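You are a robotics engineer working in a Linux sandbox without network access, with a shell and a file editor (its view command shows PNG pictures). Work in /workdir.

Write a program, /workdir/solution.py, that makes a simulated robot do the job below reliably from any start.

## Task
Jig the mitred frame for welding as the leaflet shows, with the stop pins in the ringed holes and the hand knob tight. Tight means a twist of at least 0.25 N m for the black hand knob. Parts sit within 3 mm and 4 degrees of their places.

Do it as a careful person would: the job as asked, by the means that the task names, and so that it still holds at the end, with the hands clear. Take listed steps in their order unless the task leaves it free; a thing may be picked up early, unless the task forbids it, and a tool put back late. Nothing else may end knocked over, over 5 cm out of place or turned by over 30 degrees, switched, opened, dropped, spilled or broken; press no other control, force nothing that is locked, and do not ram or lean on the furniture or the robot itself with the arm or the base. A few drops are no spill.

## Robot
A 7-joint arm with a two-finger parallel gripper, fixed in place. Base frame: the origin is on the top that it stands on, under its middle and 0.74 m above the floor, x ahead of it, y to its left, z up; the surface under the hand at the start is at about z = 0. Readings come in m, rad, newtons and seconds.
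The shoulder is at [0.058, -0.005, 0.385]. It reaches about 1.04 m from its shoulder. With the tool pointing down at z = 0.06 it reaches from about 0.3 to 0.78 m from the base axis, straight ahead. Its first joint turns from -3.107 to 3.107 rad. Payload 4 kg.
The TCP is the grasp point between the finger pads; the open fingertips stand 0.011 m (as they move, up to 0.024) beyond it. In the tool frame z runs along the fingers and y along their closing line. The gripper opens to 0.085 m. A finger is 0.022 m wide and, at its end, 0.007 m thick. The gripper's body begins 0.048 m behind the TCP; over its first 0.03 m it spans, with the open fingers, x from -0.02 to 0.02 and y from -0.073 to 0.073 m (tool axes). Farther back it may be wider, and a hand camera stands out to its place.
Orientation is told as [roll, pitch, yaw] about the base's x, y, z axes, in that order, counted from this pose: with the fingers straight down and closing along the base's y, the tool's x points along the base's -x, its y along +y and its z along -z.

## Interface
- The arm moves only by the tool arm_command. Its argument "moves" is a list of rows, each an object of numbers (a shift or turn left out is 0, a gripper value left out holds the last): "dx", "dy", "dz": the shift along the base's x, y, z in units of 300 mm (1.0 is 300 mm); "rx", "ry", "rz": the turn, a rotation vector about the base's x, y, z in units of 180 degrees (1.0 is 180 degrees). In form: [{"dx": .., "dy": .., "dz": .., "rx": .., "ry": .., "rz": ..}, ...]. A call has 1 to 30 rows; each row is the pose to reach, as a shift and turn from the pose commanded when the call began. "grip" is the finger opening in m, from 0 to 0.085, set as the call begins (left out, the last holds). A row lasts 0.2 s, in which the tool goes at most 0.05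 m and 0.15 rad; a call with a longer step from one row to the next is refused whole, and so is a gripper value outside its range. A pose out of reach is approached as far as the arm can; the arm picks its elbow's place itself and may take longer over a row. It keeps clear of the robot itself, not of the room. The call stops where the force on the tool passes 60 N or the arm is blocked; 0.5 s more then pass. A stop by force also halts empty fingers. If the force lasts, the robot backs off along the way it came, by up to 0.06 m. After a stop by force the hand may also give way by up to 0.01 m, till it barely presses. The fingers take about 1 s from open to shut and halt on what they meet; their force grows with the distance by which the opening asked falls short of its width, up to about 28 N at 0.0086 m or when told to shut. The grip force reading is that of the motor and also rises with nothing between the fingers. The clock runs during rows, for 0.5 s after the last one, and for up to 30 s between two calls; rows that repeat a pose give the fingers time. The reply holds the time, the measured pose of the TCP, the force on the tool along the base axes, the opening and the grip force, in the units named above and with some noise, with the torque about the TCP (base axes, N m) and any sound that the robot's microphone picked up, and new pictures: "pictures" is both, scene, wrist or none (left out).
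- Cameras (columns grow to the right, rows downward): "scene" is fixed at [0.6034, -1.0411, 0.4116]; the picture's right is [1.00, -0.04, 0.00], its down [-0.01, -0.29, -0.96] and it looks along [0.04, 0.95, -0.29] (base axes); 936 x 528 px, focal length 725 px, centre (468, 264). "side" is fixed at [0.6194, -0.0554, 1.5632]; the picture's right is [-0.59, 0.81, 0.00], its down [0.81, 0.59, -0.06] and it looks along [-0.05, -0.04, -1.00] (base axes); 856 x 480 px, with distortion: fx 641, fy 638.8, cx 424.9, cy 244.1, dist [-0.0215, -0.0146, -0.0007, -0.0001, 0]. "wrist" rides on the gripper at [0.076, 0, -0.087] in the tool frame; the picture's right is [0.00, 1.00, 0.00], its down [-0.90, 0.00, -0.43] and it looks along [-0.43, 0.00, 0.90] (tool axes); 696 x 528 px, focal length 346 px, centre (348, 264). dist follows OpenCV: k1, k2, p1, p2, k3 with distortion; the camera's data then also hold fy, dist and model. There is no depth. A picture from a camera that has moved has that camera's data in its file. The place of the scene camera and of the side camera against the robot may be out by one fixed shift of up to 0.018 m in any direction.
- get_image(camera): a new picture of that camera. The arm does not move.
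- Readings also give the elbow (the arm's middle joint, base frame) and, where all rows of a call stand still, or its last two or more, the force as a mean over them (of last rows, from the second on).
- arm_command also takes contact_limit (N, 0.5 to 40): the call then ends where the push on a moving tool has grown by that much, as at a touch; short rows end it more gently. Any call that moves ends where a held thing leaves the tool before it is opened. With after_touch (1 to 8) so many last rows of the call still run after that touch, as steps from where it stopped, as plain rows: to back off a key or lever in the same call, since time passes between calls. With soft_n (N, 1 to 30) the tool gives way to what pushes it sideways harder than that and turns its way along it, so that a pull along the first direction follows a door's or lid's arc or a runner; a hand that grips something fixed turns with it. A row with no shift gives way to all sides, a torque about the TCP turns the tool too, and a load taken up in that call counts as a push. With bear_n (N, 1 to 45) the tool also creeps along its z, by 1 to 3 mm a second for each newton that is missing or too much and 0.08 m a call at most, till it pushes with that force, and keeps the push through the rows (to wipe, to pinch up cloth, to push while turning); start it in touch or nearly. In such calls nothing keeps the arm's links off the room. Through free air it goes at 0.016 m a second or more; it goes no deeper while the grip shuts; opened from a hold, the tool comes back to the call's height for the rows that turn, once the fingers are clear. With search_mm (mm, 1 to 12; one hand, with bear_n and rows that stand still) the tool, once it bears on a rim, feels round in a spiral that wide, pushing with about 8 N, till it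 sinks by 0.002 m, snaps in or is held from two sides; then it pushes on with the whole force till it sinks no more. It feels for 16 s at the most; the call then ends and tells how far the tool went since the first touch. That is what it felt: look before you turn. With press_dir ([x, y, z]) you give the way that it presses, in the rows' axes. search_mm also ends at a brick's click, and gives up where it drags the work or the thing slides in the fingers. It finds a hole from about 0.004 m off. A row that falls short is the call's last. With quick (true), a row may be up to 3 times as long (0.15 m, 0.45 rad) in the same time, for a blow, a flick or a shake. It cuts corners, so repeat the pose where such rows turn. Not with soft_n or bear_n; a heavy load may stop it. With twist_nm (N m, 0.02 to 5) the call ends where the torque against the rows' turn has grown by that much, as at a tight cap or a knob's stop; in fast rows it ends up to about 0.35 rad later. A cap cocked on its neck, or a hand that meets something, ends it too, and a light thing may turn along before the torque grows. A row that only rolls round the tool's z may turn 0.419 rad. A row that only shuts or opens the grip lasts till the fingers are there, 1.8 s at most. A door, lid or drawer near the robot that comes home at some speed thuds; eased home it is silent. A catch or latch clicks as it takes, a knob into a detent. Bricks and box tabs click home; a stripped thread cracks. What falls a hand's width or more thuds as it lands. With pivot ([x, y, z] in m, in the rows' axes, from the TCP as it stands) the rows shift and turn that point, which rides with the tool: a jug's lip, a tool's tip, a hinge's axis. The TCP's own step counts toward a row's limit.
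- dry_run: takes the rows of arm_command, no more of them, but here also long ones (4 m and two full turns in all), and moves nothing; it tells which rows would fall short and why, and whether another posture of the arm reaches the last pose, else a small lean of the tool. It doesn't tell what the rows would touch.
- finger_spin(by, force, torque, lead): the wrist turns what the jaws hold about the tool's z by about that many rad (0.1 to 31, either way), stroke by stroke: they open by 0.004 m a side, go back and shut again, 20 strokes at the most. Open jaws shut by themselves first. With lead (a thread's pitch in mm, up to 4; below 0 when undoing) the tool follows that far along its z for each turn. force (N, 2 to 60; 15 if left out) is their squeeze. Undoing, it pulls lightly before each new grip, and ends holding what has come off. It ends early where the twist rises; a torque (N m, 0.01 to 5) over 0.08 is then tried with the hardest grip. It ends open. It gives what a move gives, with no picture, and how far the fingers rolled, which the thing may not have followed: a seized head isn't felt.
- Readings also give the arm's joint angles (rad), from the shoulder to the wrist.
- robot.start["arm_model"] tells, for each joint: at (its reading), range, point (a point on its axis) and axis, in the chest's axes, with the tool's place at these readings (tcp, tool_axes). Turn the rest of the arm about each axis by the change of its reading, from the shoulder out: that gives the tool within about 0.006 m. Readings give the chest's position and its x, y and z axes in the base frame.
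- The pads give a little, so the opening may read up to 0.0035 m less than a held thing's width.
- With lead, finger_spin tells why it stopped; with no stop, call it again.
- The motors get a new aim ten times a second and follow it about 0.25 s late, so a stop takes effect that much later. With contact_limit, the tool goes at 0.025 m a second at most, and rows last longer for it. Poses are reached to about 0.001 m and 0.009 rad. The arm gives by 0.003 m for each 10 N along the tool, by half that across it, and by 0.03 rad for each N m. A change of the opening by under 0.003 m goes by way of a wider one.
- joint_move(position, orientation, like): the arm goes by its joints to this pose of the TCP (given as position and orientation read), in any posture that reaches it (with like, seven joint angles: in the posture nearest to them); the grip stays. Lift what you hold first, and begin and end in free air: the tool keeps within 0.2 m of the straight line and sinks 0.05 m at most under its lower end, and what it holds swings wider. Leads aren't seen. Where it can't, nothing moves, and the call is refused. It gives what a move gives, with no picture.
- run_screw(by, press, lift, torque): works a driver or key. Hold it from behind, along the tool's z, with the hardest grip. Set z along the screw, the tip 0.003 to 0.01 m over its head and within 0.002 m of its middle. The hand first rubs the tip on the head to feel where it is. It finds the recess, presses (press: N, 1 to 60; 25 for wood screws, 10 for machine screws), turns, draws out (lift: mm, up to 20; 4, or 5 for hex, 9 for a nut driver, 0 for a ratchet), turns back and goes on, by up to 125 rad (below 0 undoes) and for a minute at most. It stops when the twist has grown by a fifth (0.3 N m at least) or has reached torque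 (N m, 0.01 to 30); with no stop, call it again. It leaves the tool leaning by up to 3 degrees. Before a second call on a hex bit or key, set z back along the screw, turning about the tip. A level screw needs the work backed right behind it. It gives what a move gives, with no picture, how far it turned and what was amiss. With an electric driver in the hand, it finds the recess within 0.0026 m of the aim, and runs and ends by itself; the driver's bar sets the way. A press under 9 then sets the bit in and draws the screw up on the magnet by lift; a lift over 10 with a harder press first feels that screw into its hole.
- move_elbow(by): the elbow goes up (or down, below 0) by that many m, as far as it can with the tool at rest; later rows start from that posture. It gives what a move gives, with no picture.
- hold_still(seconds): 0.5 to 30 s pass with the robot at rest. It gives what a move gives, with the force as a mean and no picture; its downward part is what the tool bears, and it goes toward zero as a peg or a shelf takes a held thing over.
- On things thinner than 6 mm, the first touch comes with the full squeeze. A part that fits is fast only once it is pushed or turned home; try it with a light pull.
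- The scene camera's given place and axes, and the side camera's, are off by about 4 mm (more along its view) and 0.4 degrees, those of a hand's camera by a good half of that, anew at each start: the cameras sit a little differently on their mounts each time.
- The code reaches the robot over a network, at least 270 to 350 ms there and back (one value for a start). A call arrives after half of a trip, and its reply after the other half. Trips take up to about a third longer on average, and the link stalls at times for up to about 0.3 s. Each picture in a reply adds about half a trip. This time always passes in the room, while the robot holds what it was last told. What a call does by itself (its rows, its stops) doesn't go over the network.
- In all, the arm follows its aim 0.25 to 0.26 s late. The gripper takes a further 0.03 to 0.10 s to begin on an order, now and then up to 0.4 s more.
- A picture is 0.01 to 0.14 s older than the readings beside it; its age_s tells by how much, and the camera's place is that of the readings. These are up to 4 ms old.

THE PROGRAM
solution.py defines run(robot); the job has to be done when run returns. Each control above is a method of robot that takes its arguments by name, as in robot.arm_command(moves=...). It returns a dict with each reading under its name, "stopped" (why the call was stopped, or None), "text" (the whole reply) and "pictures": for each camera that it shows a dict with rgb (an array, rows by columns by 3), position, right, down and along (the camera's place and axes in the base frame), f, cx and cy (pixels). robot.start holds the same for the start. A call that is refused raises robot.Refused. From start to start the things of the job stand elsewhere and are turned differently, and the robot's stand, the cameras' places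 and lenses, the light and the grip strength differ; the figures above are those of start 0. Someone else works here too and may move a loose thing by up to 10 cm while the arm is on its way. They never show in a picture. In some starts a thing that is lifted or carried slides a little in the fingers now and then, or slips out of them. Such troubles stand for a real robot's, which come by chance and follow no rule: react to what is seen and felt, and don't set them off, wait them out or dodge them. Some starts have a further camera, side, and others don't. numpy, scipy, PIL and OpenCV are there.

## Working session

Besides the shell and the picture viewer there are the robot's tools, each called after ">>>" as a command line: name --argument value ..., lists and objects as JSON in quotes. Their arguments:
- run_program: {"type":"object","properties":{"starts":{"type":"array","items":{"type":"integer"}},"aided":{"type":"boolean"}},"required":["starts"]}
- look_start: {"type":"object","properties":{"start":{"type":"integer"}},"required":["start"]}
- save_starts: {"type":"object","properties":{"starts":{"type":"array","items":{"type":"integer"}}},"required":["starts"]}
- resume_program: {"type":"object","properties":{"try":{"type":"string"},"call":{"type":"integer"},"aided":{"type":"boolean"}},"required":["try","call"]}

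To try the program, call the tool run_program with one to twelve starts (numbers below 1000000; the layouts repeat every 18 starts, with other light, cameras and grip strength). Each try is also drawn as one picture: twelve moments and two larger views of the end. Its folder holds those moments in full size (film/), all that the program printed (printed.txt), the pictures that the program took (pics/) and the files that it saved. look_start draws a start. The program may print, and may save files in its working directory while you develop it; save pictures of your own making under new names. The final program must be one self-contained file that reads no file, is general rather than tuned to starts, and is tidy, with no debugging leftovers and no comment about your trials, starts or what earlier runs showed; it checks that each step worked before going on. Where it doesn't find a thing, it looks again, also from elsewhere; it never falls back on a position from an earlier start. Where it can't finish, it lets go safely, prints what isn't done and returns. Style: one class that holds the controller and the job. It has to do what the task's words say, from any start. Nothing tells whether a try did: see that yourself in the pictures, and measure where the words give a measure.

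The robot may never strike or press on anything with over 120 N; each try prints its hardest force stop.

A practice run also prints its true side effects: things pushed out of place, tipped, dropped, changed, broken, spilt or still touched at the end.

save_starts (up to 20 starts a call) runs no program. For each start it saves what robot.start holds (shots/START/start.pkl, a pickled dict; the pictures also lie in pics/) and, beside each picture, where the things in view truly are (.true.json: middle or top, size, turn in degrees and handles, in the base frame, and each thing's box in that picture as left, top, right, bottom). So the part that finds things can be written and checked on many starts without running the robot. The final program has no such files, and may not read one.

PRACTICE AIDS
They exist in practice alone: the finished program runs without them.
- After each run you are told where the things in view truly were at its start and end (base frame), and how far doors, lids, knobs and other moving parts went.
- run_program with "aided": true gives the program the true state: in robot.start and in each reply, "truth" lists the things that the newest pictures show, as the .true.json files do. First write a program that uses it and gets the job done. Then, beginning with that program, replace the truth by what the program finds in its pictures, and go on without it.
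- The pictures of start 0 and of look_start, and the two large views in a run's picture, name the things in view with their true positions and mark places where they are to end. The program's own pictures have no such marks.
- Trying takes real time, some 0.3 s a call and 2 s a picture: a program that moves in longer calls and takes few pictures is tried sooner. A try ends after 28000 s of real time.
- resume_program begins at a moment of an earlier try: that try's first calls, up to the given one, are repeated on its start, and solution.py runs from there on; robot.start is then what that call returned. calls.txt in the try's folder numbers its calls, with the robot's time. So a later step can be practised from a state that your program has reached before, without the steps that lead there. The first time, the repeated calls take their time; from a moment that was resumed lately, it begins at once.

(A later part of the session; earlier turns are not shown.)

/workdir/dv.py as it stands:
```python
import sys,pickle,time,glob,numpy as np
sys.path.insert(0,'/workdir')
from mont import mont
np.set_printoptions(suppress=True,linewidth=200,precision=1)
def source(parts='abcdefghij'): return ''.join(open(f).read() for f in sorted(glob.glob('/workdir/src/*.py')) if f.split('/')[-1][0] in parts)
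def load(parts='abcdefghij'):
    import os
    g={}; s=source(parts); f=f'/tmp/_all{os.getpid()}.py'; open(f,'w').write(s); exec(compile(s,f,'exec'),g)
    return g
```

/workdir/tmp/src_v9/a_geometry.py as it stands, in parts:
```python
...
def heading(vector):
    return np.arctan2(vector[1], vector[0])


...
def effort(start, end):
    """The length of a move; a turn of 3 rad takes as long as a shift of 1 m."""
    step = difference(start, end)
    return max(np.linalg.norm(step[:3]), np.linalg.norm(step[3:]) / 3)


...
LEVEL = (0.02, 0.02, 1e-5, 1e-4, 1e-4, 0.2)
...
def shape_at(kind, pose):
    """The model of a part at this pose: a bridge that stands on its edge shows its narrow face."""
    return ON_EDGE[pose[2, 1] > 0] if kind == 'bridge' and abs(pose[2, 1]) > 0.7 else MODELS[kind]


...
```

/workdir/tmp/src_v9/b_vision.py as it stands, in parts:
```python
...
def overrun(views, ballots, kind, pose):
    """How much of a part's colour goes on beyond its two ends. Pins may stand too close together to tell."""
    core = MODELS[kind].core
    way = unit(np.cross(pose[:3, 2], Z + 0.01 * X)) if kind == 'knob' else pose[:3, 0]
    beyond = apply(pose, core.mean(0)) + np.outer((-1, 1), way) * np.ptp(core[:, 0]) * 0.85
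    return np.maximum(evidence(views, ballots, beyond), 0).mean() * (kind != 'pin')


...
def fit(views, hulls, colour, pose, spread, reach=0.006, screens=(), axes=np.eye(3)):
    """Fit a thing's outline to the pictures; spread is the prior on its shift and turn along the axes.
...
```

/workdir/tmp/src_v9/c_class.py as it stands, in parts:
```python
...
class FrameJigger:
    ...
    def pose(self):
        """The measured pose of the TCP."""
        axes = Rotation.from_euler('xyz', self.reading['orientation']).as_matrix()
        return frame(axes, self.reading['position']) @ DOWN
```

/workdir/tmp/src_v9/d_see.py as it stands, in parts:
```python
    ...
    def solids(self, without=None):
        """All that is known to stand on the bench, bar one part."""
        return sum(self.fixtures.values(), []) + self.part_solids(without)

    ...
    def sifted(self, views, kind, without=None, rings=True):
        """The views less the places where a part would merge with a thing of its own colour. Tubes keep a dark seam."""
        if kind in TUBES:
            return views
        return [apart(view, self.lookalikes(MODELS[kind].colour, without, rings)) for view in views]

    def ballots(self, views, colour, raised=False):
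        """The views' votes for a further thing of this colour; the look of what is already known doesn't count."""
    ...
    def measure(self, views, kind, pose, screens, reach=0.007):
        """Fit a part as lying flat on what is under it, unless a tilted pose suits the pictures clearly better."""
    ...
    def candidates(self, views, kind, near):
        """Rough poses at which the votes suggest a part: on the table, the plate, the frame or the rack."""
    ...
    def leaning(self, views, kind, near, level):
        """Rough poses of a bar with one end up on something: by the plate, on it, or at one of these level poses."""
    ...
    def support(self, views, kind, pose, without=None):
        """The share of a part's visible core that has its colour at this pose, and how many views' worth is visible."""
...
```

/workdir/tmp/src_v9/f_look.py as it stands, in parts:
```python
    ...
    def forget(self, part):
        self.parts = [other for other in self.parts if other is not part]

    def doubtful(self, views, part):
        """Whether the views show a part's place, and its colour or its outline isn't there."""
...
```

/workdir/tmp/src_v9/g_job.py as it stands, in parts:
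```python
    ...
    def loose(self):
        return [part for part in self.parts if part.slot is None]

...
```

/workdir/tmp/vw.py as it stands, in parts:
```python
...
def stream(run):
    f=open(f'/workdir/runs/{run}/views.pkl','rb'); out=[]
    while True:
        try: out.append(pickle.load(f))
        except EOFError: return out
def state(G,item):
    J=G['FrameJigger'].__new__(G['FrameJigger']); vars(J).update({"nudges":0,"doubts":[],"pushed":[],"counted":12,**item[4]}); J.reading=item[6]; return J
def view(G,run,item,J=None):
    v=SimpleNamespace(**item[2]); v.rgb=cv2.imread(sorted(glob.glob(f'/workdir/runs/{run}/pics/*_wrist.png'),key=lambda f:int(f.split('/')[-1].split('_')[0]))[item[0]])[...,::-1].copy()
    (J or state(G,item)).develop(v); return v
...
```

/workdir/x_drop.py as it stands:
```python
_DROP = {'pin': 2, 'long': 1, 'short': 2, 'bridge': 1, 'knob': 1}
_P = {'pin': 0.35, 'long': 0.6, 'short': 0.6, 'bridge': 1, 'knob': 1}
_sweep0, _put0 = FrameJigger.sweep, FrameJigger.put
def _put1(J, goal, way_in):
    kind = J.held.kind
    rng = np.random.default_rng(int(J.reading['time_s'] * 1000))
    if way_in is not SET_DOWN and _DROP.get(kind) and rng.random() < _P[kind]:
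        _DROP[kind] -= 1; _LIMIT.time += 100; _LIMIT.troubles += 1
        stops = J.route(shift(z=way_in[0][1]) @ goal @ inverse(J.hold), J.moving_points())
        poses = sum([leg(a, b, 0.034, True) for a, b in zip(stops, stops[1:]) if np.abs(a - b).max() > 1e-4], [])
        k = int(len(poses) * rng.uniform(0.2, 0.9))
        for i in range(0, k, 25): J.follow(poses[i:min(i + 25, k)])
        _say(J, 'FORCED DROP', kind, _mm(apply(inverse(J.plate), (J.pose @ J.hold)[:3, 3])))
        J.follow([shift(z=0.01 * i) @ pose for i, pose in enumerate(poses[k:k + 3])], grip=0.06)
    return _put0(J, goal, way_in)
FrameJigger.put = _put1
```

>>> run_program --starts '[130,135,138,139,141,143]' --aided true

```text
start 130: the program ran to its end; ended at 1721 s after 853 calls; force stops 0; side effects: none; picture: runs/032_start130/film.png
truly, at the start (base frame, m): stop pin middle [0.565, 0.502, 0.03], turned -23.0 degrees; stop pin middle [0.354, 0.729, 0.03], turned -151.0 degrees; stop pin middle [0.491, 0.234, 0.03], turned -106.0 degrees; stop pin middle [0.229, 0.469, 0.03], turned -19.0 degrees; stop pin middle [0.28, 0.486, 0.03], turned -144.0 degrees; stop pin middle [0.474, 0.442, 0.03], turned 111.0 degrees; long mitred tube middle [0.305, -0.08, 0.013], turned -3.0 degrees; long mitred tube middle [0.205, -0.21, 0.013], turned 157.0 degrees; short mitred tube middle [0.256, 0.072, 0.013], turned 164.0 degrees; short mitred tube middle [0.369, -0.013, 0.013], turned 1.0 degrees; red clamp bridge middle [0.25, 0.63, 0.017], turned -90.0 degrees; black hand knob middle [0.122, 0.365, 0.014], turned 144.0 degrees; fixture leaflet middle [0.642, 0.231, 0.133], turned -92.0 degrees
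truly, at the end (base frame, m): stop pin middle [0.325, 0.13, 0.052], turned -53.0 degrees; stop pin middle [0.224, 0.18, 0.052], turned -56.0 degrees; stop pin middle [0.225, 0.38, 0.052], turned -71.0 degrees; stop pin middle [0.425, 0.379, 0.052], turned 145.0 degrees; stop pin middle [0.325, 0.43, 0.052], turned -11.0 degrees; stop pin middle [0.426, 0.18, 0.052], turned 102.0 degrees; long mitred tube middle [0.25, 0.28, 0.055], turned 90.0 degrees; long mitred tube middle [0.4, 0.28, 0.055], turned 90.0 degrees; short mitred tube middle [0.325, 0.156, 0.055], turned -180.0 degrees; short mitred tube middle [0.325, 0.405, 0.055], turned 0.0 degrees; red clamp bridge middle [0.309, 0.431, 0.005], turned -75.0 degrees; black hand knob middle [0.122, 0.365, 0.014], turned 144.0 degrees
the pin slipped from the fingers; trying again
the pin slipped from the fingers; trying again
the long slipped from the fingers; trying again
the long slipped from the fingers; trying again
the long slipped from the fingers; trying again
the short slipped from the fingers; trying again
the short slipped from the fingers; trying again
the bridge slipped from the fingers; trying again
EXC <run_path>._Abort: dev abort

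start 135: the program ran to its end; ended at 1956 s after 890 calls; force stops 0; side effects: none; picture: runs/032_start135/film.png
truly, at the start (base frame, m): stop pin middle [0.38, 0.347, 0.03], turned 93.0 degrees; stop pin middle [0.36, 0.42, 0.03], turned 156.0 degrees; stop pin middle [0.511, 0.184, 0.03], turned 156.0 degrees; stop pin middle [0.239, 0.345, 0.034], turned -45.0 degrees; stop pin middle [0.326, 0.289, 0.03], turned -124.0 degrees; stop pin middle [0.269, 0.427, 0.03], turned -134.0 degrees; long mitred tube middle [0.634, -0.173, 0.013], turned 46.0 degrees; long mitred tube middle [0.753, -0.187, 0.013], turned -133.0 degrees; short mitred tube middle [0.521, -0.105, 0.013], turned 58.0 degrees; short mitred tube middle [0.533, -0.199, 0.013], turned 41.0 degrees; red clamp bridge middle [0.085, 0.269, 0.017], turned -45.0 degrees; black hand knob middle [0.179, 0.07, 0.014], turned 69.0 degrees
truly, at the end (base frame, m): stop pin middle [0.385, 0.216, 0.052], turned 75.0 degrees; stop pin middle [0.279, 0.181, 0.052], turned 149.0 degrees; stop pin middle [0.491, -0.032, 0.052], turned 124.0 degrees; stop pin middle [0.385, -0.068, 0.052], turned -126.0 degrees; stop pin middle [0.527, 0.074, 0.052], turned -167.0 degrees; stop pin middle [0.244, 0.074, 0.052], turned -169.0 degrees; long mitred tube middle [0.438, 0.128, 0.055], turned -45.0 degrees; long mitred tube middle [0.332, 0.022, 0.055], turned 135.0 degrees; short mitred tube middle [0.473, -0.013, 0.055], turned 45.0 degrees; short mitred tube middle [0.298, 0.163, 0.055], turned 45.0 degrees; red clamp bridge middle [0.385, 0.074, 0.072], turned -135.0 degrees; black hand knob middle [0.385, 0.074, 0.091], turned 138.0 degrees; fixture leaflet middle [0.656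, 0.27, 0.133], turned -42.0 degrees
the pin slipped from the fingers; trying again
the pin slipped from the fingers; trying again
the pin is no longer where it was; trying again
the long slipped from the fingers; trying again
the short slipped from the fingers; trying again
the short slipped from the fingers; trying again
the bridge slipped from the fingers; trying again
the knob slipped from the fingers; trying again
the knob slipped from the fingers; trying again
The frame is jigged and the knob is tight.

start 138: the program ran to its end; ended at 1721 s after 774 calls; force stops 0; side effects: none; picture: runs/032_start138/film.png
truly, at the start (base frame, m): stop pin middle [0.522, 0.005, 0.03], turned -89.0 degrees; stop pin middle [0.49, -0.343, 0.03], turned 177.0 degrees; stop pin middle [0.504, -0.066, 0.03], turned -176.0 degrees; stop pin middle [0.319, 0.119, 0.03], turned -173.0 degrees; stop pin middle [0.483, -0.195, 0.03], turned -14.0 degrees; stop pin middle [0.271, -0.094, 0.03], turned -114.0 degrees; long mitred tube middle [0.202, -0.684, 0.013], turned 0.0 degrees; long mitred tube middle [0.299, -0.798, 0.013], turned 31.0 degrees; short mitred tube middle [0.24, -0.59, 0.013], turned -11.0 degrees; short mitred tube middle [0.102, -0.453, 0.013], turned -52.0 degrees; red clamp bridge middle [0.25, 0.03, 0.017], turned -90.0 degrees; black hand knob middle [0.465, 0.142, 0.014], turned -44.0 degrees
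truly, at the end (base frame, m): stop pin middle [0.325, -0.17, 0.052], turned -107.0 degrees; stop pin middle [0.225, -0.42, 0.052], turned 153.0 degrees; stop pin middle [0.425, -0.22, 0.052], turned 168.0 degrees; stop pin middle [0.224, -0.22, 0.052], turned 123.0 degrees; stop pin middle [0.425, -0.42, 0.052], turned -27.0 degrees; stop pin middle [0.325, -0.47, 0.052], turned -150.0 degrees; long mitred tube middle [0.25, -0.32, 0.055], turned -90.0 degrees; long mitred tube middle [0.4, -0.32, 0.055], turned -90.0 degrees; short mitred tube middle [0.325, -0.196, 0.055], turned -180.0 degrees; short mitred tube middle [0.325, -0.445, 0.055], turned 0.0 degrees; red clamp bridge middle [0.326, -0.321, 0.072], turned -180.0 degrees; black hand knob middle [0.325, -0.32, 0.091], turned 148.0 degrees; fixture leaflet middle [0.644, -0.431, 0.133], turned -86.0 degrees
the long slipped from the fingers; trying again
the short slipped from the fingers; trying again
the short slipped from the fingers; trying again
the bridge slipped from the fingers; trying again
the bridge would not go down; trying again
the knob slipped from the fingers; trying again
The frame is jigged and the knob is tight.

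start 139: the program ran to its end; ended at 624 s after 312 calls; force stops 0; side effects: none; picture: runs/032_start139/film.png
truly, at the start (base frame, m): stop pin middle [0.267, 0.239, 0.034], turned -45.0 degrees; stop pin middle [0.382, 0.134, 0.03], turned 13.0 degrees; stop pin middle [0.228, 0.307, 0.03], turned 57.0 degrees; stop pin middle [0.477, 0.384, 0.03], turned -162.0 degrees; stop pin middle [0.31, -0.113, 0.03], turned -28.0 degrees; stop pin middle [0.432, 0.288, 0.03], turned 91.0 degrees; long mitred tube middle [0.719, -0.296, 0.013], turned 46.0 degrees; long mitred tube middle [0.868, -0.308, 0.013], turned -156.0 degrees; short mitred tube middle [0.65, -0.161, 0.013], turned 25.0 degrees; short mitred tube middle [0.69, -0.252, 0.013], turned 39.0 degrees; red clamp bridge middle [0.191, 0.163, 0.017], turned -45.0 degrees; black hand knob middle [0.349, -0.164, 0.014], turned 0.0 degrees
truly, at the end (base frame, m): stop pin middle [0.633, -0.032, 0.052], turned -96.0 degrees; stop pin middle [0.574, 0.168, 0.013], turned -139.0 degrees; stop pin middle [0.386, 0.074, 0.052], turned 22.0 degrees; stop pin middle [0.492, 0.11, 0.052], turned 171.0 degrees; stop pin middle [0.492, -0.173, 0.052], turned -24.0 degrees; stop pin middle [0.598, -0.137, 0.052], turned 30.0 degrees; long mitred tube middle [0.719, -0.296, 0.013], turned 46.0 degrees; long mitred tube middle [0.868, -0.308, 0.013], turned -156.0 degrees; short mitred tube middle [0.65, -0.161, 0.013], turned 25.0 degrees; short mitred tube middle [0.69, -0.252, 0.013], turned 39.0 degrees; red clamp bridge middle [0.191, 0.163, 0.017], turned -45.0 degrees; black hand knob middle [0.349, -0.164, 0.014], turned 0.0 degrees; marker pen middle [0.41, 0.537, 0.009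], turned -60.0 degrees
the pin slipped from the fingers; trying again
the pin slipped from the fingers; trying again
EXC <run_path>._Abort: dev abort

start 141: the program ran to its end; ended at 1133 s after 534 calls; force stops 0; side effects: none; picture: runs/032_start141/film.png
truly, at the start (base frame, m): stop pin middle [0.401, 0.457, 0.03], turned 18.0 degrees; stop pin middle [0.241, 0.493, 0.03], turned 97.0 degrees; stop pin middle [0.337, 0.432, 0.03], turned -23.0 degrees; stop pin middle [0.397, 0.296, 0.03], turned 130.0 degrees; stop pin middle [0.423, 0.232, 0.03], turned -140.0 degrees; stop pin middle [0.244, 0.201, 0.03], turned 169.0 degrees; long mitred tube middle [0.58, -0.236, 0.013], turned 45.0 degrees; long mitred tube middle [0.685, -0.316, 0.013], turned -129.0 degrees; short mitred tube middle [0.542, -0.098, 0.013], turned 29.0 degrees; short mitred tube middle [0.618, -0.122, 0.013], turned 47.0 degrees; red clamp bridge middle [0.085, 0.269, 0.017], turned -45.0 degrees; black hand knob middle [0.188, 0.027, 0.014], turned -73.0 degrees; fixture leaflet middle [0.629, 0.285, 0.133], turned -48.0 degrees
truly, at the end (base frame, m): stop pin middle [0.385, 0.216, 0.052], turned -50.0 degrees; stop pin middle [0.385, -0.067, 0.052], turned -3.0 degrees; stop pin middle [0.526, 0.075, 0.052], turned -78.0 degrees; stop pin middle [0.244, 0.074, 0.052], turned 68.0 degrees; stop pin middle [0.279, 0.181, 0.052], turned -169.0 degrees; stop pin middle [0.492, -0.032, 0.052], turned 36.0 degrees; long mitred tube middle [0.58, -0.236, 0.013], turned 45.0 degrees; long mitred tube middle [0.332, 0.021, 0.055], turned 135.0 degrees; short mitred tube middle [0.542, -0.098, 0.013], turned 29.0 degrees; short mitred tube middle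 [0.618, -0.122, 0.013], turned 47.0 degrees; red clamp bridge middle [0.085, 0.269, 0.017], turned -45.0 degrees; black hand knob middle [0.188, 0.027, 0.014], turned -73.0 degrees; marker pen middle [0.304, 0.644, 0.009], turned -60.0 degrees
the pin slipped from the fingers; trying again
the pin slipped from the fingers; trying again
the long is no longer where it was; trying again
the long is no longer where it was; trying again
EXC <run_path>._Abort: dev abort

start 143: the program ran to its end; ended at 627 s after 323 calls; force stops 0; side effects: none; picture: runs/032_start143/film.png
truly, at the start (base frame, m): stop pin middle [0.26, 0.436, 0.03], turned 104.0 degrees; stop pin middle [0.354, 0.286, 0.03], turned -170.0 degrees; stop pin middle [0.487, 0.197, 0.03], turned -122.0 degrees; stop pin middle [0.101, 0.342, 0.03], turned 107.0 degrees; stop pin middle [0.236, 0.177, 0.03], turned 49.0 degrees; stop pin middle [0.565, 0.143, 0.03], turned 140.0 degrees; long mitred tube middle [0.717, -0.203, 0.013], turned 51.0 degrees; long mitred tube middle [0.793, -0.326, 0.013], turned -117.0 degrees; short mitred tube middle [0.668, -0.052, 0.013], turned 38.0 degrees; short mitred tube middle [0.516, -0.248, 0.013], turned 85.0 degrees; red clamp bridge middle [0.119, 0.229, 0.017], turned -46.0 degrees; black hand knob middle [0.351, 0.419, 0.014], turned 119.0 degrees; fixture leaflet middle [0.628, 0.283, 0.133], turned -46.0 degrees
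truly, at the end (base frame, m): stop pin middle [0.315, 0.145, 0.052], turned 63.0 degrees; stop pin middle [0.421, 0.18, 0.052], turned 164.0 degrees; stop pin middle [0.606, -0.008, 0.012], turned -134.0 degrees; stop pin middle [0.527, -0.067, 0.052], turned 18.0 degrees; stop pin middle [0.421, -0.103, 0.052], turned -14.0 degrees; stop pin middle [0.562, 0.039, 0.052], turned 149.0 degrees; long mitred tube middle [0.717, -0.203, 0.013], turned 51.0 degrees; long mitred tube middle [0.793, -0.326, 0.013], turned -117.0 degrees; short mitred tube middle [0.668, -0.052, 0.013], turned 38.0 degrees; short mitred tube middle [0.516, -0.248, 0.013], turned 85.0 degrees; red clamp bridge middle [0.119, 0.229, 0.017], turned -46.0 degrees; black hand knob middle [0.351, 0.419, 0.014], turned 119.0 degrees
the pin slipped from the fingers; trying again
the pin slipped from the fingers; trying again
EXC <run_path>._Abort: dev abort
```

```bash
cd /workdir && cp tmp/final_v8.py solution.py && cat hooks.py | head -40 | cut -c1-200; tail -n 42 runs/032_start141/dev.txt | cut -c1-220
```

```text
# ======== development hooks (not part of the final program)
import pickle as _pk, time as _tm, copy as _cp, traceback as _tb
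np.set_printoptions(suppress=True, linewidth=250, precision=1)
_f = open('dev.txt', 'w', buffering=1)
_S = SimpleNamespace(n=0, calls=0, truth=[], t0=_tm.time())
def _say(J, *a): print(f"[{J.reading['time_s']:6.1f} c{_S.calls} v{_S.n}]", *a, file=_f)
def _mm(v): return '(' + ','.join(f'{x * 1000:.1f}' for x in v) + ')'
def _vs(J, kind, pose):
    T = [t for t in _S.truth if kind in t['name'].split()]
    if not T: return ''
    t = min(T, key=lambda t: np.linalg.norm(t['centre'] - pose[:3, 3]))
    return (f"err{_mm((pose[:3, 3] - t['centre']) @ (pose[:3, :3] if kind in TUBES else np.eye(3)))} tilt {np.degrees(np.arccos(np.clip(pose[2, 2], -1, 1))):.0f}/{t['tilt']}"
            + (f" dyaw {(np.degrees(heading(pose[:3, 0])) - t['yaw'] + 90) % 180 - 90:.1f}" if kind in ('long', 'short', 'bridge') else ''))
class _Robot:
    def __init__(s, r): s._r, s.start, s.Refused = r, r.start, r.Refused
    def __getattr__(s, n):
        def g(**kw):
            _S.calls += 1
            r = getattr(s._r, n)(**kw)
            if r.get('pictures') and 'truth' in r: _S.truth = r['truth']
            if n == 'dry_run' and 'would fall short' in r: print('      dry:', r['would fall short'][:170], file=_f)
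            elif n != 'dry_run' and (r['stopped'] or any(k.startswith('out of') for k in r)):
                print(f'      c{_S.calls} {n}', {k: v for k, v in kw.items() if k != 'moves'}, str(r['stopped'] or [r[k] for k in r if k.startswith('out of')])[:90], 'F', r['contact_force'], 'w', r['w
            return r
        return g
def _hook(name, after, before=None):
    f = getattr(FrameJigger, name)
    def g(J, *a, **k):
        b = before(J, *a, **k) if before else None
        r = f(J, *a, **k)
        after(J, r, b, *a, **k)
        return r
    setattr(FrameJigger, name, g)
def _view(J, v, b):
    _S.n += 1
    st = {k: x for k, x in vars(J).items() if k not in ('robot', 'reading')}
    with open('views.pkl', 'ab') as f:
        _pk.dump((_S.n, _S.calls, {k: getattr(v, k) for k in ('hand', 'f', 'centre', 'opening')}, cv2.imencode('.png', v.rgb)[1] if False else None, st, _S.truth,
[ 886.5 c430 v77]  plan long lean0 roll37 grip(-0.0,0.0,16.5) open43 slide0 goal(0.0,75.0,12.5) err(84.9,138.2,-0.4) tilt 0/0 dyaw -16.3
   TROUBLE the long is no longer where it was c432
      c433 move_elbow {'by': 0.2} ['row 1'] F [-0.2, 0.4, -0.3] w 0.0427
[ 902.7 c439 v80] inspect long (588.0,-74.0,12.6) NOT FOUND known 11
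[ 911.5 c442 v80]  unwound [-0.503, 0.815, -0.136, 1.384, -0.26, 1.049, 1.187]
[ 949.5 c462 v90] searched; lacks ['long']
[ 984.4 c468 v92] inspect long (685.4,-317.0,12.6) moved(0.1,-0.0,-0.0) q0.59 err(0.5,1.0,-0.4) tilt 0/0 dyaw -0.3 known 11
[ 984.4 c469 v92]  plan long lean0 roll78 grip(0.0,0.0,16.5) open43 slide0 goal(-0.0,-75.0,12.5) err(0.5,1.0,-0.4) tilt 0/0 dyaw -0.3
[ 991.9 c472 v93]  plan long lean0 roll78 grip(0.0,0.0,16.5) open43 slide0 goal(-0.0,-75.0,12.5) err(0.3,1.4,-0.4) tilt 0/0 dyaw -0.3
[1002.3 c478 v93]  picked w 0.0245 T [-0.02, 0.0, 0.01]
      c486 arm_command {'contact_limit': 7} stopped in row 2: the force on the tool changed by as much as was asked; the commanded pos F [0.6, 0.8, -4.1] w 0.0245
[1020.0 c487 v93]  let go (-0.3,-75.2,12.9)
[1028.4 c492 v94]  check long OK (0.1,0.4,-0.0) q0.81 err(0.1,0.0,-0.4) tilt 0/0 dyaw -0.1
[1035.1 c495 v94]  unwound [0.127, 0.269, 0.065, 2.353, -0.035, 0.522, 0.035]
[1067.6 c511 v102] searched; lacks ['long']
[1094.0 c514 v102]  unwound [0.953, 0.415, 0.175, 1.543, -0.122, 0.73, 0.101]
[1132.4 c534 v112] searched; lacks ['long']
Traceback (most recent call last):
  File "solution.py", line 1965, in run
    try: _run(_Robot(robot))
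         ~~~~^^^^^^^^^^^^^^^
  File "solution.py", line 1891, in run
    FrameJigger(robot).run()
    ~~~~~~~~~~~~~~~~~~~~~~^^
  File "solution.py", line 1882, in run
    self.do_job()
    ~~~~~~~~~~~^^
  File "solution.py", line 1863, in do_job
    self.attempt(self.fetch, kind)
    ~~~~~~~~~~~~^^^^^^^^^^^^^^^^^^
  File "solution.py", line 1849, in attempt
    self.recover()
    ~~~~~~~~~~~~^^
  File "solution.py", line 1922, in g
    b = before(J, *a, **k) if before else None
        ~~~~~~^^^^^^^^^^^^
  File "solution.py", line 1953, in _guard
    if _LIMIT.seen > _LIMIT.troubles or J.scans >= _LIMIT.scans or J.reading['time_s'] > _LIMIT.time: raise _Abort('dev abort')
                                                                                                      ^^^^^^^^^^^^^^^^^^^^^^^^^
<run_path>._Abort: dev abort

real 1501 cpu 346 calls 534 views 112
```

```bash
cd /workdir && for s in 139 143 130; do echo == $s; tail -n 22 runs/032_start$s/dev.txt | cut -c1-200; done
```

```text
== 139
         ~~~~^^^^^^^^^^^^^^^
  File "solution.py", line 1891, in run
    FrameJigger(robot).run()
    ~~~~~~~~~~~~~~~~~~~~~~^^
  File "solution.py", line 1882, in run
    self.do_job()
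    ~~~~~~~~~~~^^
  File "solution.py", line 1863, in do_job
    self.attempt(self.fetch, kind)
    ~~~~~~~~~~~~^^^^^^^^^^^^^^^^^^
  File "solution.py", line 1849, in attempt
    self.recover()
    ~~~~~~~~~~~~^^
  File "solution.py", line 1922, in g
    b = before(J, *a, **k) if before else None
        ~~~~~~^^^^^^^^^^^^
  File "solution.py", line 1953, in _guard
    if _LIMIT.seen > _LIMIT.troubles or J.scans >= _LIMIT.scans or J.reading['time_s'] > _LIMIT.time: raise _Abort('dev abort')
                                                                                                      ^^^^^^^^^^^^^^^^^^^^^^^^^
<run_path>._Abort: dev abort

real 1004 cpu 204 calls 312 views 80
== 143
         ~~~~^^^^^^^^^^^^^^^
  File "solution.py", line 1891, in run
    FrameJigger(robot).run()
    ~~~~~~~~~~~~~~~~~~~~~~^^
  File "solution.py", line 1882, in run
    self.do_job()
    ~~~~~~~~~~~^^
  File "solution.py", line 1863, in do_job
    self.attempt(self.fetch, kind)
    ~~~~~~~~~~~~^^^^^^^^^^^^^^^^^^
  File "solution.py", line 1849, in attempt
    self.recover()
    ~~~~~~~~~~~~^^
  File "solution.py", line 1922, in g
    b = before(J, *a, **k) if before else None
        ~~~~~~^^^^^^^^^^^^
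  File "solution.py", line 1953, in _guard
    if _LIMIT.seen > _LIMIT.troubles or J.scans >= _LIMIT.scans or J.reading['time_s'] > _LIMIT.time: raise _Abort('dev abort')
                                                                                                      ^^^^^^^^^^^^^^^^^^^^^^^^^
<run_path>._Abort: dev abort

real 991 cpu 204 calls 323 views 82
== 130
         ~~~~^^^^^^^^^^^^^^^
  File "solution.py", line 1891, in run
    FrameJigger(robot).run()
    ~~~~~~~~~~~~~~~~~~~~~~^^
  File "solution.py", line 1882, in run
    self.do_job()
    ~~~~~~~~~~~^^
  File "solution.py", line 1863, in do_job
    self.attempt(self.fetch, kind)
    ~~~~~~~~~~~~^^^^^^^^^^^^^^^^^^
  File "solution.py", line 1849, in attempt
    self.recover()
    ~~~~~~~~~~~~^^
  File "solution.py", line 1922, in g
    b = before(J, *a, **k) if before else None
        ~~~~~~^^^^^^^^^^^^
  File "solution.py", line 1953, in _guard
    if _LIMIT.seen > _LIMIT.troubles or J.scans >= _LIMIT.scans or J.reading['time_s'] > _LIMIT.time: raise _Abort('dev abort')
                                                                                                      ^^^^^^^^^^^^^^^^^^^^^^^^^
<run_path>._Abort: dev abort

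real 1953 cpu 413 calls 853 views 166
```

```bash
cd /workdir && grep -v '^ *File\|^    \(self\|try\|~\|Frame\|b =\|if _\)\|\^\^' runs/032_start141/dev.txt | grep -n "long\|survey\|search" | cut -c1-200 | head -30; for s in 139 143 130; do echo == $s; sed '/^Traceback/,$d' runs/032_start$s/dev.txt | tail -n 10 | cut -c1-200; done; cat tmp/t50.py; cat tmp/t13.py | head -30
```

```text
3:[  79.8 c36 v14] survey 12 plate (385.3,74.3,42.1) -44.99 mount [ 74.8  -0.5 -84.8] ['stand', 'plate', 'leaflet', 'wall', 'rack', 'cradle', 'clutter'] [] lacks []
25:[ 263.6 c125 v34] searched; lacks []
95:[ 868.0 c419 v74] inspect long (579.2,-236.1,12.6) moved(-80.7,112.7,0.0) q0.91 err(-16.7,138.0,-0.4) tilt 0/0 dyaw -16.0 known 12
96:[ 868.0 c420 v74]  plan long lean0 roll45 grip(0.0,0.0,16.5) open43 slide0 goal(0.0,75.0,12.5) err(-16.7,138.0,-0.4) tilt 0/0 dyaw -16.0
97:   TROUBLE the long is no longer where it was c422
99:[ 886.5 c429 v77] inspect long (498.5,-123.4,12.6) moved(89.4,49.4,-0.0) q0.49 err(84.9,138.2,-0.4) tilt 0/0 dyaw -16.3 known 12
100:[ 886.5 c430 v77]  plan long lean0 roll37 grip(-0.0,0.0,16.5) open43 slide0 goal(0.0,75.0,12.5) err(84.9,138.2,-0.4) tilt 0/0 dyaw -16.3
101:   TROUBLE the long is no longer where it was c432
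103:[ 902.7 c439 v80] inspect long (588.0,-74.0,12.6) NOT FOUND known 11
105:[ 949.5 c462 v90] searched; lacks ['long']
106:[ 984.4 c468 v92] inspect long (685.4,-317.0,12.6) moved(0.1,-0.0,-0.0) q0.59 err(0.5,1.0,-0.4) tilt 0/0 dyaw -0.3 known 11
107:[ 984.4 c469 v92]  plan long lean0 roll78 grip(0.0,0.0,16.5) open43 slide0 goal(-0.0,-75.0,12.5) err(0.5,1.0,-0.4) tilt 0/0 dyaw -0.3
108:[ 991.9 c472 v93]  plan long lean0 roll78 grip(0.0,0.0,16.5) open43 slide0 goal(-0.0,-75.0,12.5) err(0.3,1.4,-0.4) tilt 0/0 dyaw -0.3
112:[1028.4 c492 v94]  check long OK (0.1,0.4,-0.0) q0.81 err(0.1,0.0,-0.4) tilt 0/0 dyaw -0.1
114:[1067.6 c511 v102] searched; lacks ['long']
116:[1132.4 c534 v112] searched; lacks ['long']
== 139
[ 478.2 c240 v51]  picked w 0.0249 T [0.02, 0.0, 0.03]
[ 483.4 c242 v52]  held saw(-0.6,-0.1) -0.5deg q0.96 kept err(0.7,0.0,-0.5) tilt 0/0
      c244 arm_command {'contact_limit': 7} stopped in row 3: the force on the tool changed by as much as was asked; the commanded pos F [0.0, 0.3, -2.4] w 0.0249
[ 488.9 c245 v52]  let go (-149.4,0.4,10.1)
[ 500.0 c250 v52]  unwound [0.087, 0.593, -0.188, 2.225, 0.335, 0.346, -0.169]
[ 538.4 c270 v62] searched; lacks ['pin']
[ 546.7 c273 v62]  unwound [1.257, 0.194, 0.171, 2.042, -0.155, 0.305, 0.152]
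[ 578.9 c289 v70] searched; lacks ['pin']
[ 585.5 c292 v70]  unwound [0.953, 0.414, 0.173, 1.546, -0.129, 0.726, 0.105]
[ 624.1 c312 v80] searched; lacks ['pin']
== 143
[ 509.1 c263 v61]  picked w 0.0246 T [0.02, 0.0, 0.01]
[ 514.6 c265 v62]  held saw(-0.3,0.2) -0.5deg q0.91 kept err(0.5,-0.2,0.7) tilt 0/0
      c271 arm_command {'contact_limit': 7} stopped in row 3: the force on the tool changed by as much as was asked; the commanded pos F [0.4, 0.6, 1.3] w 0.0246
[ 524.7 c272 v62]  let go (-149.8,0.2,10.2)
[ 533.7 c277 v62]  unwound [0.489, 0.55, -0.03, 2.36, 0.059, 0.234, -0.18]
[ 564.8 c293 v70] searched; lacks []
[ 579.7 c299 v72] inspect pin (602.5,-10.8,16.9) NOT FOUND known 11
      c300 move_elbow {'by': 0.2} ['row 1'] F [-0.6, -0.3, -0.1] w 0.0
[ 590.2 c303 v72]  unwound [-0.209, 0.857, -0.267, 2.347, -0.271, -0.651, 0.335]
[ 627.1 c323 v82] searched; lacks ['pin']
== 130
[1533.0 c763 v128]  shoved bridge (-18.4,7.4,0.0) lean [-4.5  0.1 15.8]
[1542.0 c769 v130] inspect bridge (293.5,437.6,5.0) NOT FOUND known 11
[1548.5 c772 v130]  unwound [1.532, 0.641, 0.255, 2.014, 0.4, 0.356, 0.161]
[1580.4 c788 v138] searched; lacks ['bridge']
[1598.7 c791 v138]  unwound [1.063, 0.417, 0.33, 1.557, -0.227, 0.73, 0.178]
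[1636.8 c811 v148] searched; lacks ['bridge']
[1644.4 c814 v148]  unwound [1.274, 0.194, 0.187, 2.047, -0.141, 0.298, 0.138]
[1676.2 c830 v156] searched; lacks ['bridge']
[1682.0 c833 v156]  unwound [0.963, 0.414, 0.194, 1.548, -0.148, 0.724, 0.119]
[1720.2 c853 v166] searched; lacks ['bridge']
# raw pictures by file number: t50.py RUN:n,m ...
import sys,cv2,numpy as np
ims=[]
for a in sys.argv[1:]:
    r,ns=a.split(':')
    for n in ns.split(','):
        im=cv2.imread(f'/workdir/runs/{r}/pics/{int(n):03d}_wrist.png'); im=(255*(im/255.)**0.8).astype(np.uint8)
        cv2.putText(im,f'{r[-3:]} {n}',(5,25),0,0.9,(0,0,255),2); ims.append(cv2.resize(im,None,fx=0.75,fy=0.75,interpolation=cv2.INTER_AREA))
while len(ims)%3: ims.append(ims[0]*0)
cv2.imwrite('o.png',np.vstack([np.hstack(ims[i:i+3]) for i in range(0,len(ims),3)]))
from vw import *
G=dv.load(); globals().update(G)
ims=[]
for a in sys.argv[1:]:
  r,ns=a.split(':'); S=stream(r)
  for n in map(int,ns.split(',')):
    J=state(G,S[min(n,len(S)-1)]); v=view(G,r,S[n-1],J)
    ims.append(cv2.resize(draw(G,v,[(MODELS[p.kind].hulls,p.pose,(0,0,255)) for p in J.parts]),None,fx=0.72,fy=0.72,interpolation=cv2.INTER_AREA))
while len(ims)%3: ims.append(0*ims[0])
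cv2.imwrite('o.png',np.vstack([np.hstack(ims[i:i+3]) for i in range(0,len(ims),3)]))
```

```bash
cd /workdir/tmp && python3 t13.py 032_start141:73,74,76,77,84,86 && head -12 ../runs/032_start141/dev.txt | cut -c1-220; sed -n 22,27p ../runs/032_start141/dev.txt | cut -c1-200; python3 - <<'E'
from vw import *
np.set_printoptions(suppress=True,precision=1,linewidth=200)
S=stream('032_start141')
for n in (15,35,60,72,74,76,80,91,95):
    J=S[n-1][4]; print(n,[(p.kind,(p.pose[:3,3]*1000).round().tolist(),round(np.degrees(np.arctan2(p.pose[1,0],p.pose[0,0]))),round(getattr(p,'share',0),2)) for p in J['parts'] if p.kind in('long','short')])
E
```

```text
      c1 move_elbow {'by': 0.2} ['row 1'] F [-0.8, -0.9, 0.6] w 0.0851
[  14.5 c4 v0]  unwound [-0.026, 0.565, -0.335, 1.55, 0.202, 1.059, 2.784]
[  79.8 c36 v14] survey 12 plate (385.3,74.3,42.1) -44.99 mount [ 74.8  -0.5 -84.8] ['stand', 'plate', 'leaflet', 'wall', 'rack', 'cradle', 'clutter'] [] lacks []
      c37 move_elbow {'by': 0.2} ['row 1'] F [-0.6, 0.0, 0.1] w 0.0
[ 112.5 c37 v14] laid out
      c38 move_elbow {'by': 0.2} ['row 1'] F [0.0, -0.6, -0.9] w 0.0
[ 124.3 c44 v16] inspect pin (423.1,232.3,30.1) moved(0.2,-0.2,0.0) q0.81 err(0.3,0.2,0.1) tilt 0/0 known 12
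[ 124.3 c45 v16]  plan pin lean0 roll1 grip(0.0,0.0,38.0) open43 slide2 goal(150.0,0.0,10.0) err(0.3,0.2,0.1) tilt 0/0
[ 131.1 c48 v17]  plan pin lean0 roll13 grip(0.0,0.0,22.0) open43 slide2 goal(150.0,0.0,10.0) err(0.1,0.4,0.1) tilt 0/0
[ 146.9 c58 v17]  picked w 0.0245 T [0.0, 0.01, 0.01]
[ 148.3 c59 v17] FORCED DROP pin (-45.6,130.7,50.6)
   TROUBLE the pin slipped from the fingers c60
[ 221.3 c105 v26] inspect pin (487.2,110.1,112.0) moved(-26.9,91.1,-99.6) q0.89 err(0.3,0.2,-0.6) tilt 90/90 known 11
      c106 move_elbow {'by': 0.2} ['row 1'] F [0.2, 0.1, -0.1] w 0.0599
[ 231.4 c109 v26]  unwound [-0.339, 0.449, -0.283, 2.093, -0.391, 0.504, -0.11]
[ 263.6 c125 v34] searched; lacks []
[ 293.4 c131 v36] inspect pin (460.3,201.2,12.4) moved(-0.5,0.2,0.0) q0.93 err(-0.2,0.4,-0.6) tilt 90/90 known 12
[ 293.4 c131 v36]  plan pin None err(-0.2,0.4,-0.6) tilt 90/90
15 [('long', [579.0, -236.0, 13.0], 45, np.float64(0.93)), ('long', [685.0, -317.0, 13.0], -129, np.float64(0.93)), ('short', [618.0, -122.0, 13.0], 47, np.float64(0.93)), ('short', [541.0, -98.0, 13.0], 28, np.float64(0.87))]
35 [('long', [579.0, -236.0, 13.0], 45, np.float64(0.93)), ('long', [685.0, -317.0, 13.0], -129, np.float64(0.93)), ('short', [618.0, -122.0, 13.0], 47, np.float64(0.93)), ('short', [541.0, -98.0, 13.0], 28, np.float64(0.87))]
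60 [('long', [579.0, -236.0, 13.0], 45, np.float64(0.93)), ('long', [685.0, -317.0, 13.0], -129, np.float64(0.93)), ('short', [618.0, -122.0, 13.0], 47, np.float64(0.93)), ('short', [541.0, -98.0, 13.0], 28, np.float64(0.87))]
72 [('long', [579.0, -236.0, 13.0], 45, np.float64(0.93)), ('long', [685.0, -317.0, 13.0], -129, np.float64(0.93)), ('short', [618.0, -122.0, 13.0], 47, np.float64(0.93)), ('short', [541.0, -98.0, 13.0], 28, np.float64(0.87))]
74 [('long', [579.0, -236.0, 13.0], 45, np.float64(0.93)), ('long', [685.0, -317.0, 13.0], -129, np.float64(0.93)), ('short', [618.0, -122.0, 13.0], 47, np.float64(0.93)), ('short', [541.0, -98.0, 13.0], 28, np.float64(0.87))]
76 [('long', [685.0, -317.0, 13.0], -129, np.float64(0.93)), ('short', [618.0, -122.0, 13.0], 47, np.float64(0.93)), ('long', [499.0, -123.0, 13.0], 29, np.float64(0.91)), ('short', [545.0, -271.0, 13.0], 44, np.float64(0.41))]
80 [('long', [685.0, -317.0, 13.0], -129, np.float64(0.93)), ('short', [618.0, -122.0, 13.0], 47, np.float64(0.93)), ('short', [545.0, -271.0, 13.0], 44, np.float64(0.41)), ('long', [588.0, -74.0, 13.0], 29, np.float64(0.49))]
91 [('long', [685.0, -317.0, 13.0], -129, np.float64(0.93)), ('short', [618.0, -122.0, 13.0], 47, np.float64(0.93)), ('short', [545.0, -271.0, 13.0], 44, np.float64(0.41))]
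95 [('short', [618.0, -122.0, 13.0], 47, np.float64(0.93)), ('short', [545.0, -271.0, 13.0], 44, np.float64(0.41)), ('long', [332.0, 21.0, 55.0], 135, np.float64(0.81))]
```

View /workdir/tmp/o.png

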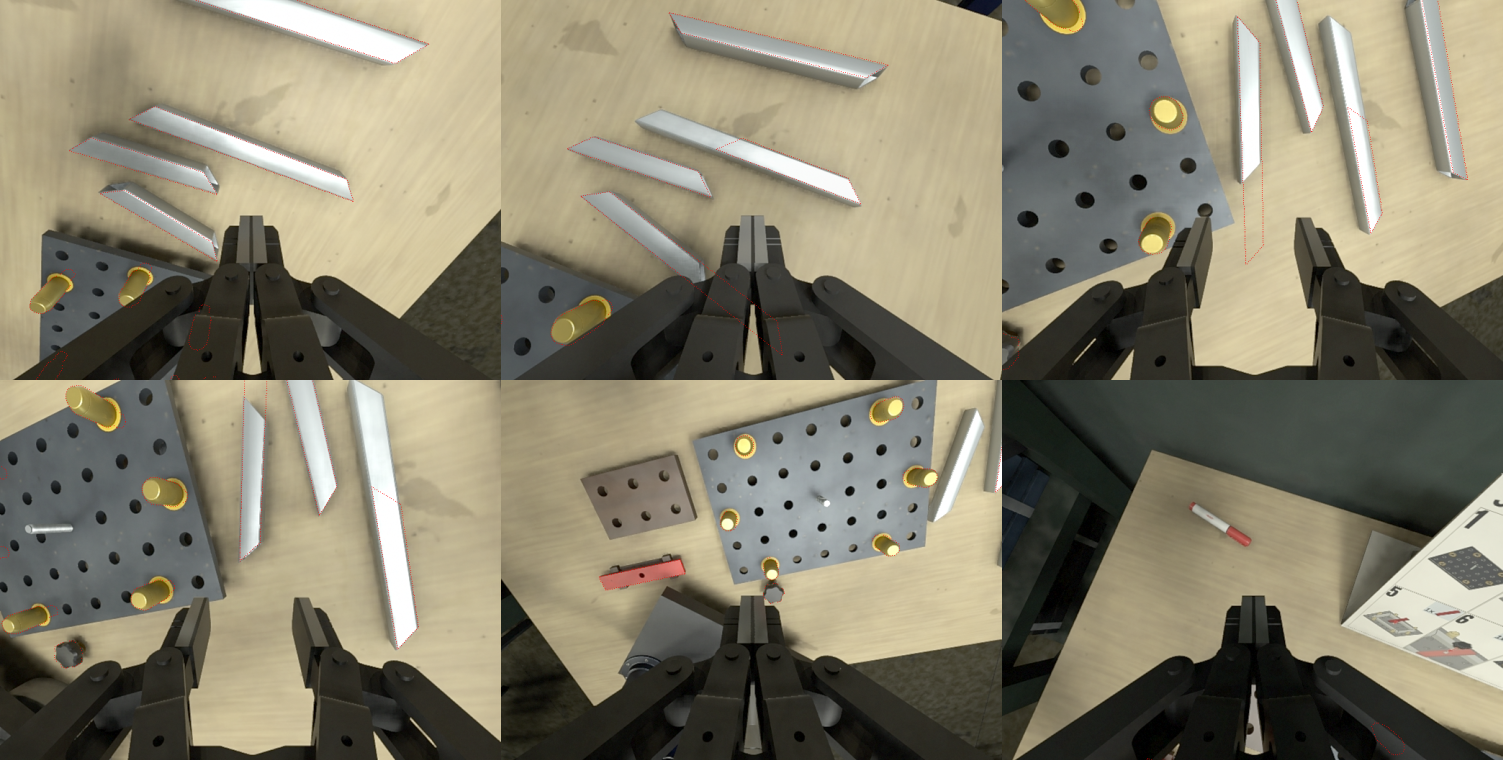

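```bash
cd /workdir/tmp && cat > t53.py <<'E'
from vw import *
G=dv.load(); globals().update(G); np.set_printoptions(suppress=True,precision=2,linewidth=200)
r='032_start141'; S=stream(r); n=74
J=state(G,S[n-1]); V=[view(G,r,S[k-1],J) for k in (n-1,n)]
part=min([p for p in J.parts if p.kind=='long'],key=lambda p:np.linalg.norm(p.pose[:3,3]*1000-(579,-236,12)))
J.forget(part)
for p in J.loose():
    sup=J.support(V,p.kind,p.pose,p); shape=shape_at(p.kind,p.pose)
    pose,share,seen=fit(J.sifted(V,p.kind,p),shape.hulls,shape.colour,p.pose,LEVEL,0.003,J.solids(p))
    print(p.kind,p.pose[:3,3]*1000,J.doubtful(V,p),np.array(sup),f'{share:.2f} {seen:.2f} {effort(pose,p.pose)*1000:.1f}')
for p in J.loose():
    if J.doubtful(V,p): J.forget(p)
kind='long'; near=part.pose[:2,3]
screens=J.solids(); ballots=J.ballots(V,'steel'); st=list(J.candidates(V,kind,near)); st+=J.leaning(V,kind,near,st)+[part.pose]; out=[]
for start in st:
    pose,share,seen=J.measure(V,kind,start,screens); sup=J.support(V,kind,pose); o=overrun(V,ballots,kind,pose)
    out.append((share*min(seen,1)*sup[0]-0.6*o,f'{pose[:3,3]*1000} yaw {np.degrees(heading(pose[:3,0])):.0f} share {share:.2f} seen {seen:.2f} sup {np.array(sup)} over {o:.2f}'))
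for m,s in sorted(out,reverse=True)[:8]: print(f'{m:.2f}',s)
E
python3 t53.py; sed -n '/^def outline/,/^def robust_step/p;/^def fit/,/^def by_mitres/p' ../src/b_vision.py | head -120
```

```text
long [ 685.42 -316.98   12.61] False [1.   1.66] 0.79 1.59 1.1
short [ 617.78 -121.71   12.61] False [1. 2.] 0.87 2.00 3.2
short [541.09 -98.43  12.61] True [1.   1.81] 0.91 1.64 6.0
bridge [ 85.46 268.35  17.11] False [0. 0.] 0.00 0.00 0.0
knob [188.72  27.55  14.11] False [0. 0.] 0.00 0.00 0.0
0.91 [ 498.54 -123.39   12.61] yaw 29 share 0.91 seen 1.05 sup [1. 1.] over 0.00
0.70 [ 504.83 -119.88   12.61] yaw -151 share 0.74 seen 1.09 sup [0.94 1.06] over 0.00
0.69 [ 579.43 -235.54   12.61] yaw 45 share 0.69 seen 2.00 sup [1. 2.] over 0.00
0.69 [ 579.42 -235.54   12.61] yaw 45 share 0.69 seen 2.00 sup [1. 2.] over 0.00
0.53 [ 582.72 -234.27   12.61] yaw -135 share 0.57 seen 2.00 sup [0.94 2.  ] over 0.00
def outline(view, hulls, pose, spacing=3.0):
    """Points along a thing's outline in the picture, the outward pixel normals there, and the hulls they lie on."""
    shapes = []
    for hull in hulls:
        corners = apply(pose, hull)
        pixels, depth = project(view, corners)
        if depth.min() < 0.011:
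            return np.zeros((0, 3)), np.zeros((0, 2)), np.zeros(0, int)
        order = cv2.convexHull(pixels.astype(np.float32), returnPoints=False)[:, 0]
        order = np.r_[order, order[0]]
        sides = np.diff(pixels[order], axis=0)
        shapes.append((corners[order], pixels[order][:-1], np.hypot(*sides.T), unit(sides[:, ::-1] * (1, -1))))
    points, normals = [], []
    for shape in shapes:
        corners, _, lengths, outward = shape
        run = np.r_[0, np.cumsum(lengths)]
        at = np.arange(spacing / 2, run[-1], max(spacing, run[-1] / 400))
        side = np.searchsorted(run, at) - 1
        here = corners[side] + ((at - run[side]) / lengths[side])[:, None] * (corners[side + 1] - corners[side])
        free = np.ones(len(at), bool)
        for other in shapes:
            if other is not shape:
                free &= ((project(view, here)[0][:, None] - other[1]) * other[3]).sum(-1).max(1) > 1.5
        points.append(here[free])
        normals.append(outward[side][free])
    return np.vstack(points), np.vstack(normals), np.repeat(range(len(hulls)), list(map(len, points)))


def edges(view, hulls, colour, pose, reach, screens):
    """Seek the real edge across the expected outline, with one colour for all hulls or one for each.

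    Gives the visible outline points, the direction in space in which each shows a shift, how far
    off the edge was found (nan where none was), the size of a pixel there, and the visible share.
    """
    points, normals, pieces = outline(view, hulls, pose)
    pixels, depth = project(view, points)
    seen = sample(view.clear, pixels - 4 * normals) & sample(view.clear, pixels + 4 * normals)
    seen[seen] = ~blocked(view.eye[:3, 3], points[seen], screens)
    points, normals, pixels, grain = points[seen], normals[seen], pixels[seen], depth[seen] / view.f
    if not seen.any():
        return points, points, grain, grain, 0.0

    def profile(image, offsets):
        places = pixels[:, None] + offsets[..., None] * normals[:, None]
        return map_coordinates(image, (places[..., 1], places[..., 0]), np.float32, order=1, mode='nearest')

    span = max(2.5, reach / np.median(grain))
    offsets = np.arange(-span - 2.5, span + 2.75, 0.5)
    colours = np.broadcast_to(colour, len(hulls))[pieces[seen], None]
    level = sum(profile(view.maps[name].astype(np.float32), offsets[None]) * (colours == name)
                for name in np.unique(colours))
    drop = (level[:, :-10] + level[:, 2:-8] - level[:, 8:-2] - level[:, 10:]) / 2
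    best = np.argmax(drop * (1 - 0.35 * np.abs(offsets[5:-5]) / span), 1)
    found = drop[np.arange(len(best)), best] > 0.5
    offset = offsets[5:-5][best]
    near = np.arange(-2.5, 2.6, 0.5)
    for _ in range(2):
        rgb = np.stack([profile(view.rgb[..., c], offset[:, None] + near) for c in range(3)], -1)
        change = unit(rgb[:, -3:].sum(1) - rgb[:, :3].sum(1))
        slope = np.maximum(np.sum(np.diff(rgb, axis=1) * change[:, None], -1), 1e-3) ** 2
        offset = offset + slope @ (near[1:] - 0.25) / slope.sum(1)
    lean = np.sum(normals * (pixels - view.centre), 1) / view.f
    directions = np.c_[normals, -lean] @ view.eye[:3, :3].T
    return points, directions, np.where(found, offset * grain, np.nan), grain, seen.mean()


def robust_step(rows, misses, grain, reach, spread, so_far):
def fit(views, hulls, colour, pose, spread, reach=0.006, screens=(), axes=np.eye(3)):
    """Fit a thing's outline to the pictures; spread is the prior on its shift and turn along the axes.

    Gives the pose, the share of the visible outline that lies on edges, and how many views' worth was visible.
    """
    total, spread = np.zeros(6), np.array(spread, float)
    for within in np.geomspace(reach, 0.0015, 5):
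        found = [edges(view, hulls, colour, pose, within, screens) for view in views]
        points, directions, misses, grain = (np.concatenate([one[i] for one in found]) for i in range(4))
        rows = np.c_[directions @ axes, np.cross(points - pose[:3, 3], directions) @ axes]
        step = robust_step(rows, misses, grain, within, spread, total)
        total += step
        pose = moved(pose, np.r_[axes @ step[:3], axes @ step[3:]])
    on_edge = 1 / (1 + ((np.nan_to_num(misses, nan=1.0) - rows @ step) / np.maximum(1.5 * grain, 0.0012)) ** 4)
    return pose, on_edge.sum() / max(len(on_edge), 1), sum(one[4] for one in found)


def end_share(views, hulls, pose, screens):
    """The share of a tube's two ends that lies on edges; an end out of sight counts half."""
    found = [edges(view, hulls, 'steel', pose, 0.003, screens) for view in views]
    points, directions, misses = (np.concatenate([one[i] for one in found]) for i in range(3))
    x, y, _ = apply(inverse(pose), points).T
    sharp = np.abs(misses) < 0.0015 * np.abs(directions @ pose[:3, 0])
    ends = [sharp[(x * end > 0) & (np.abs(y) < 0.008)] for end in (1, -1)]
    return np.mean([end.mean() if len(end) > 3 else 0.5 for end in ends])


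def by_mitres(views, kind, pose, screens):
```

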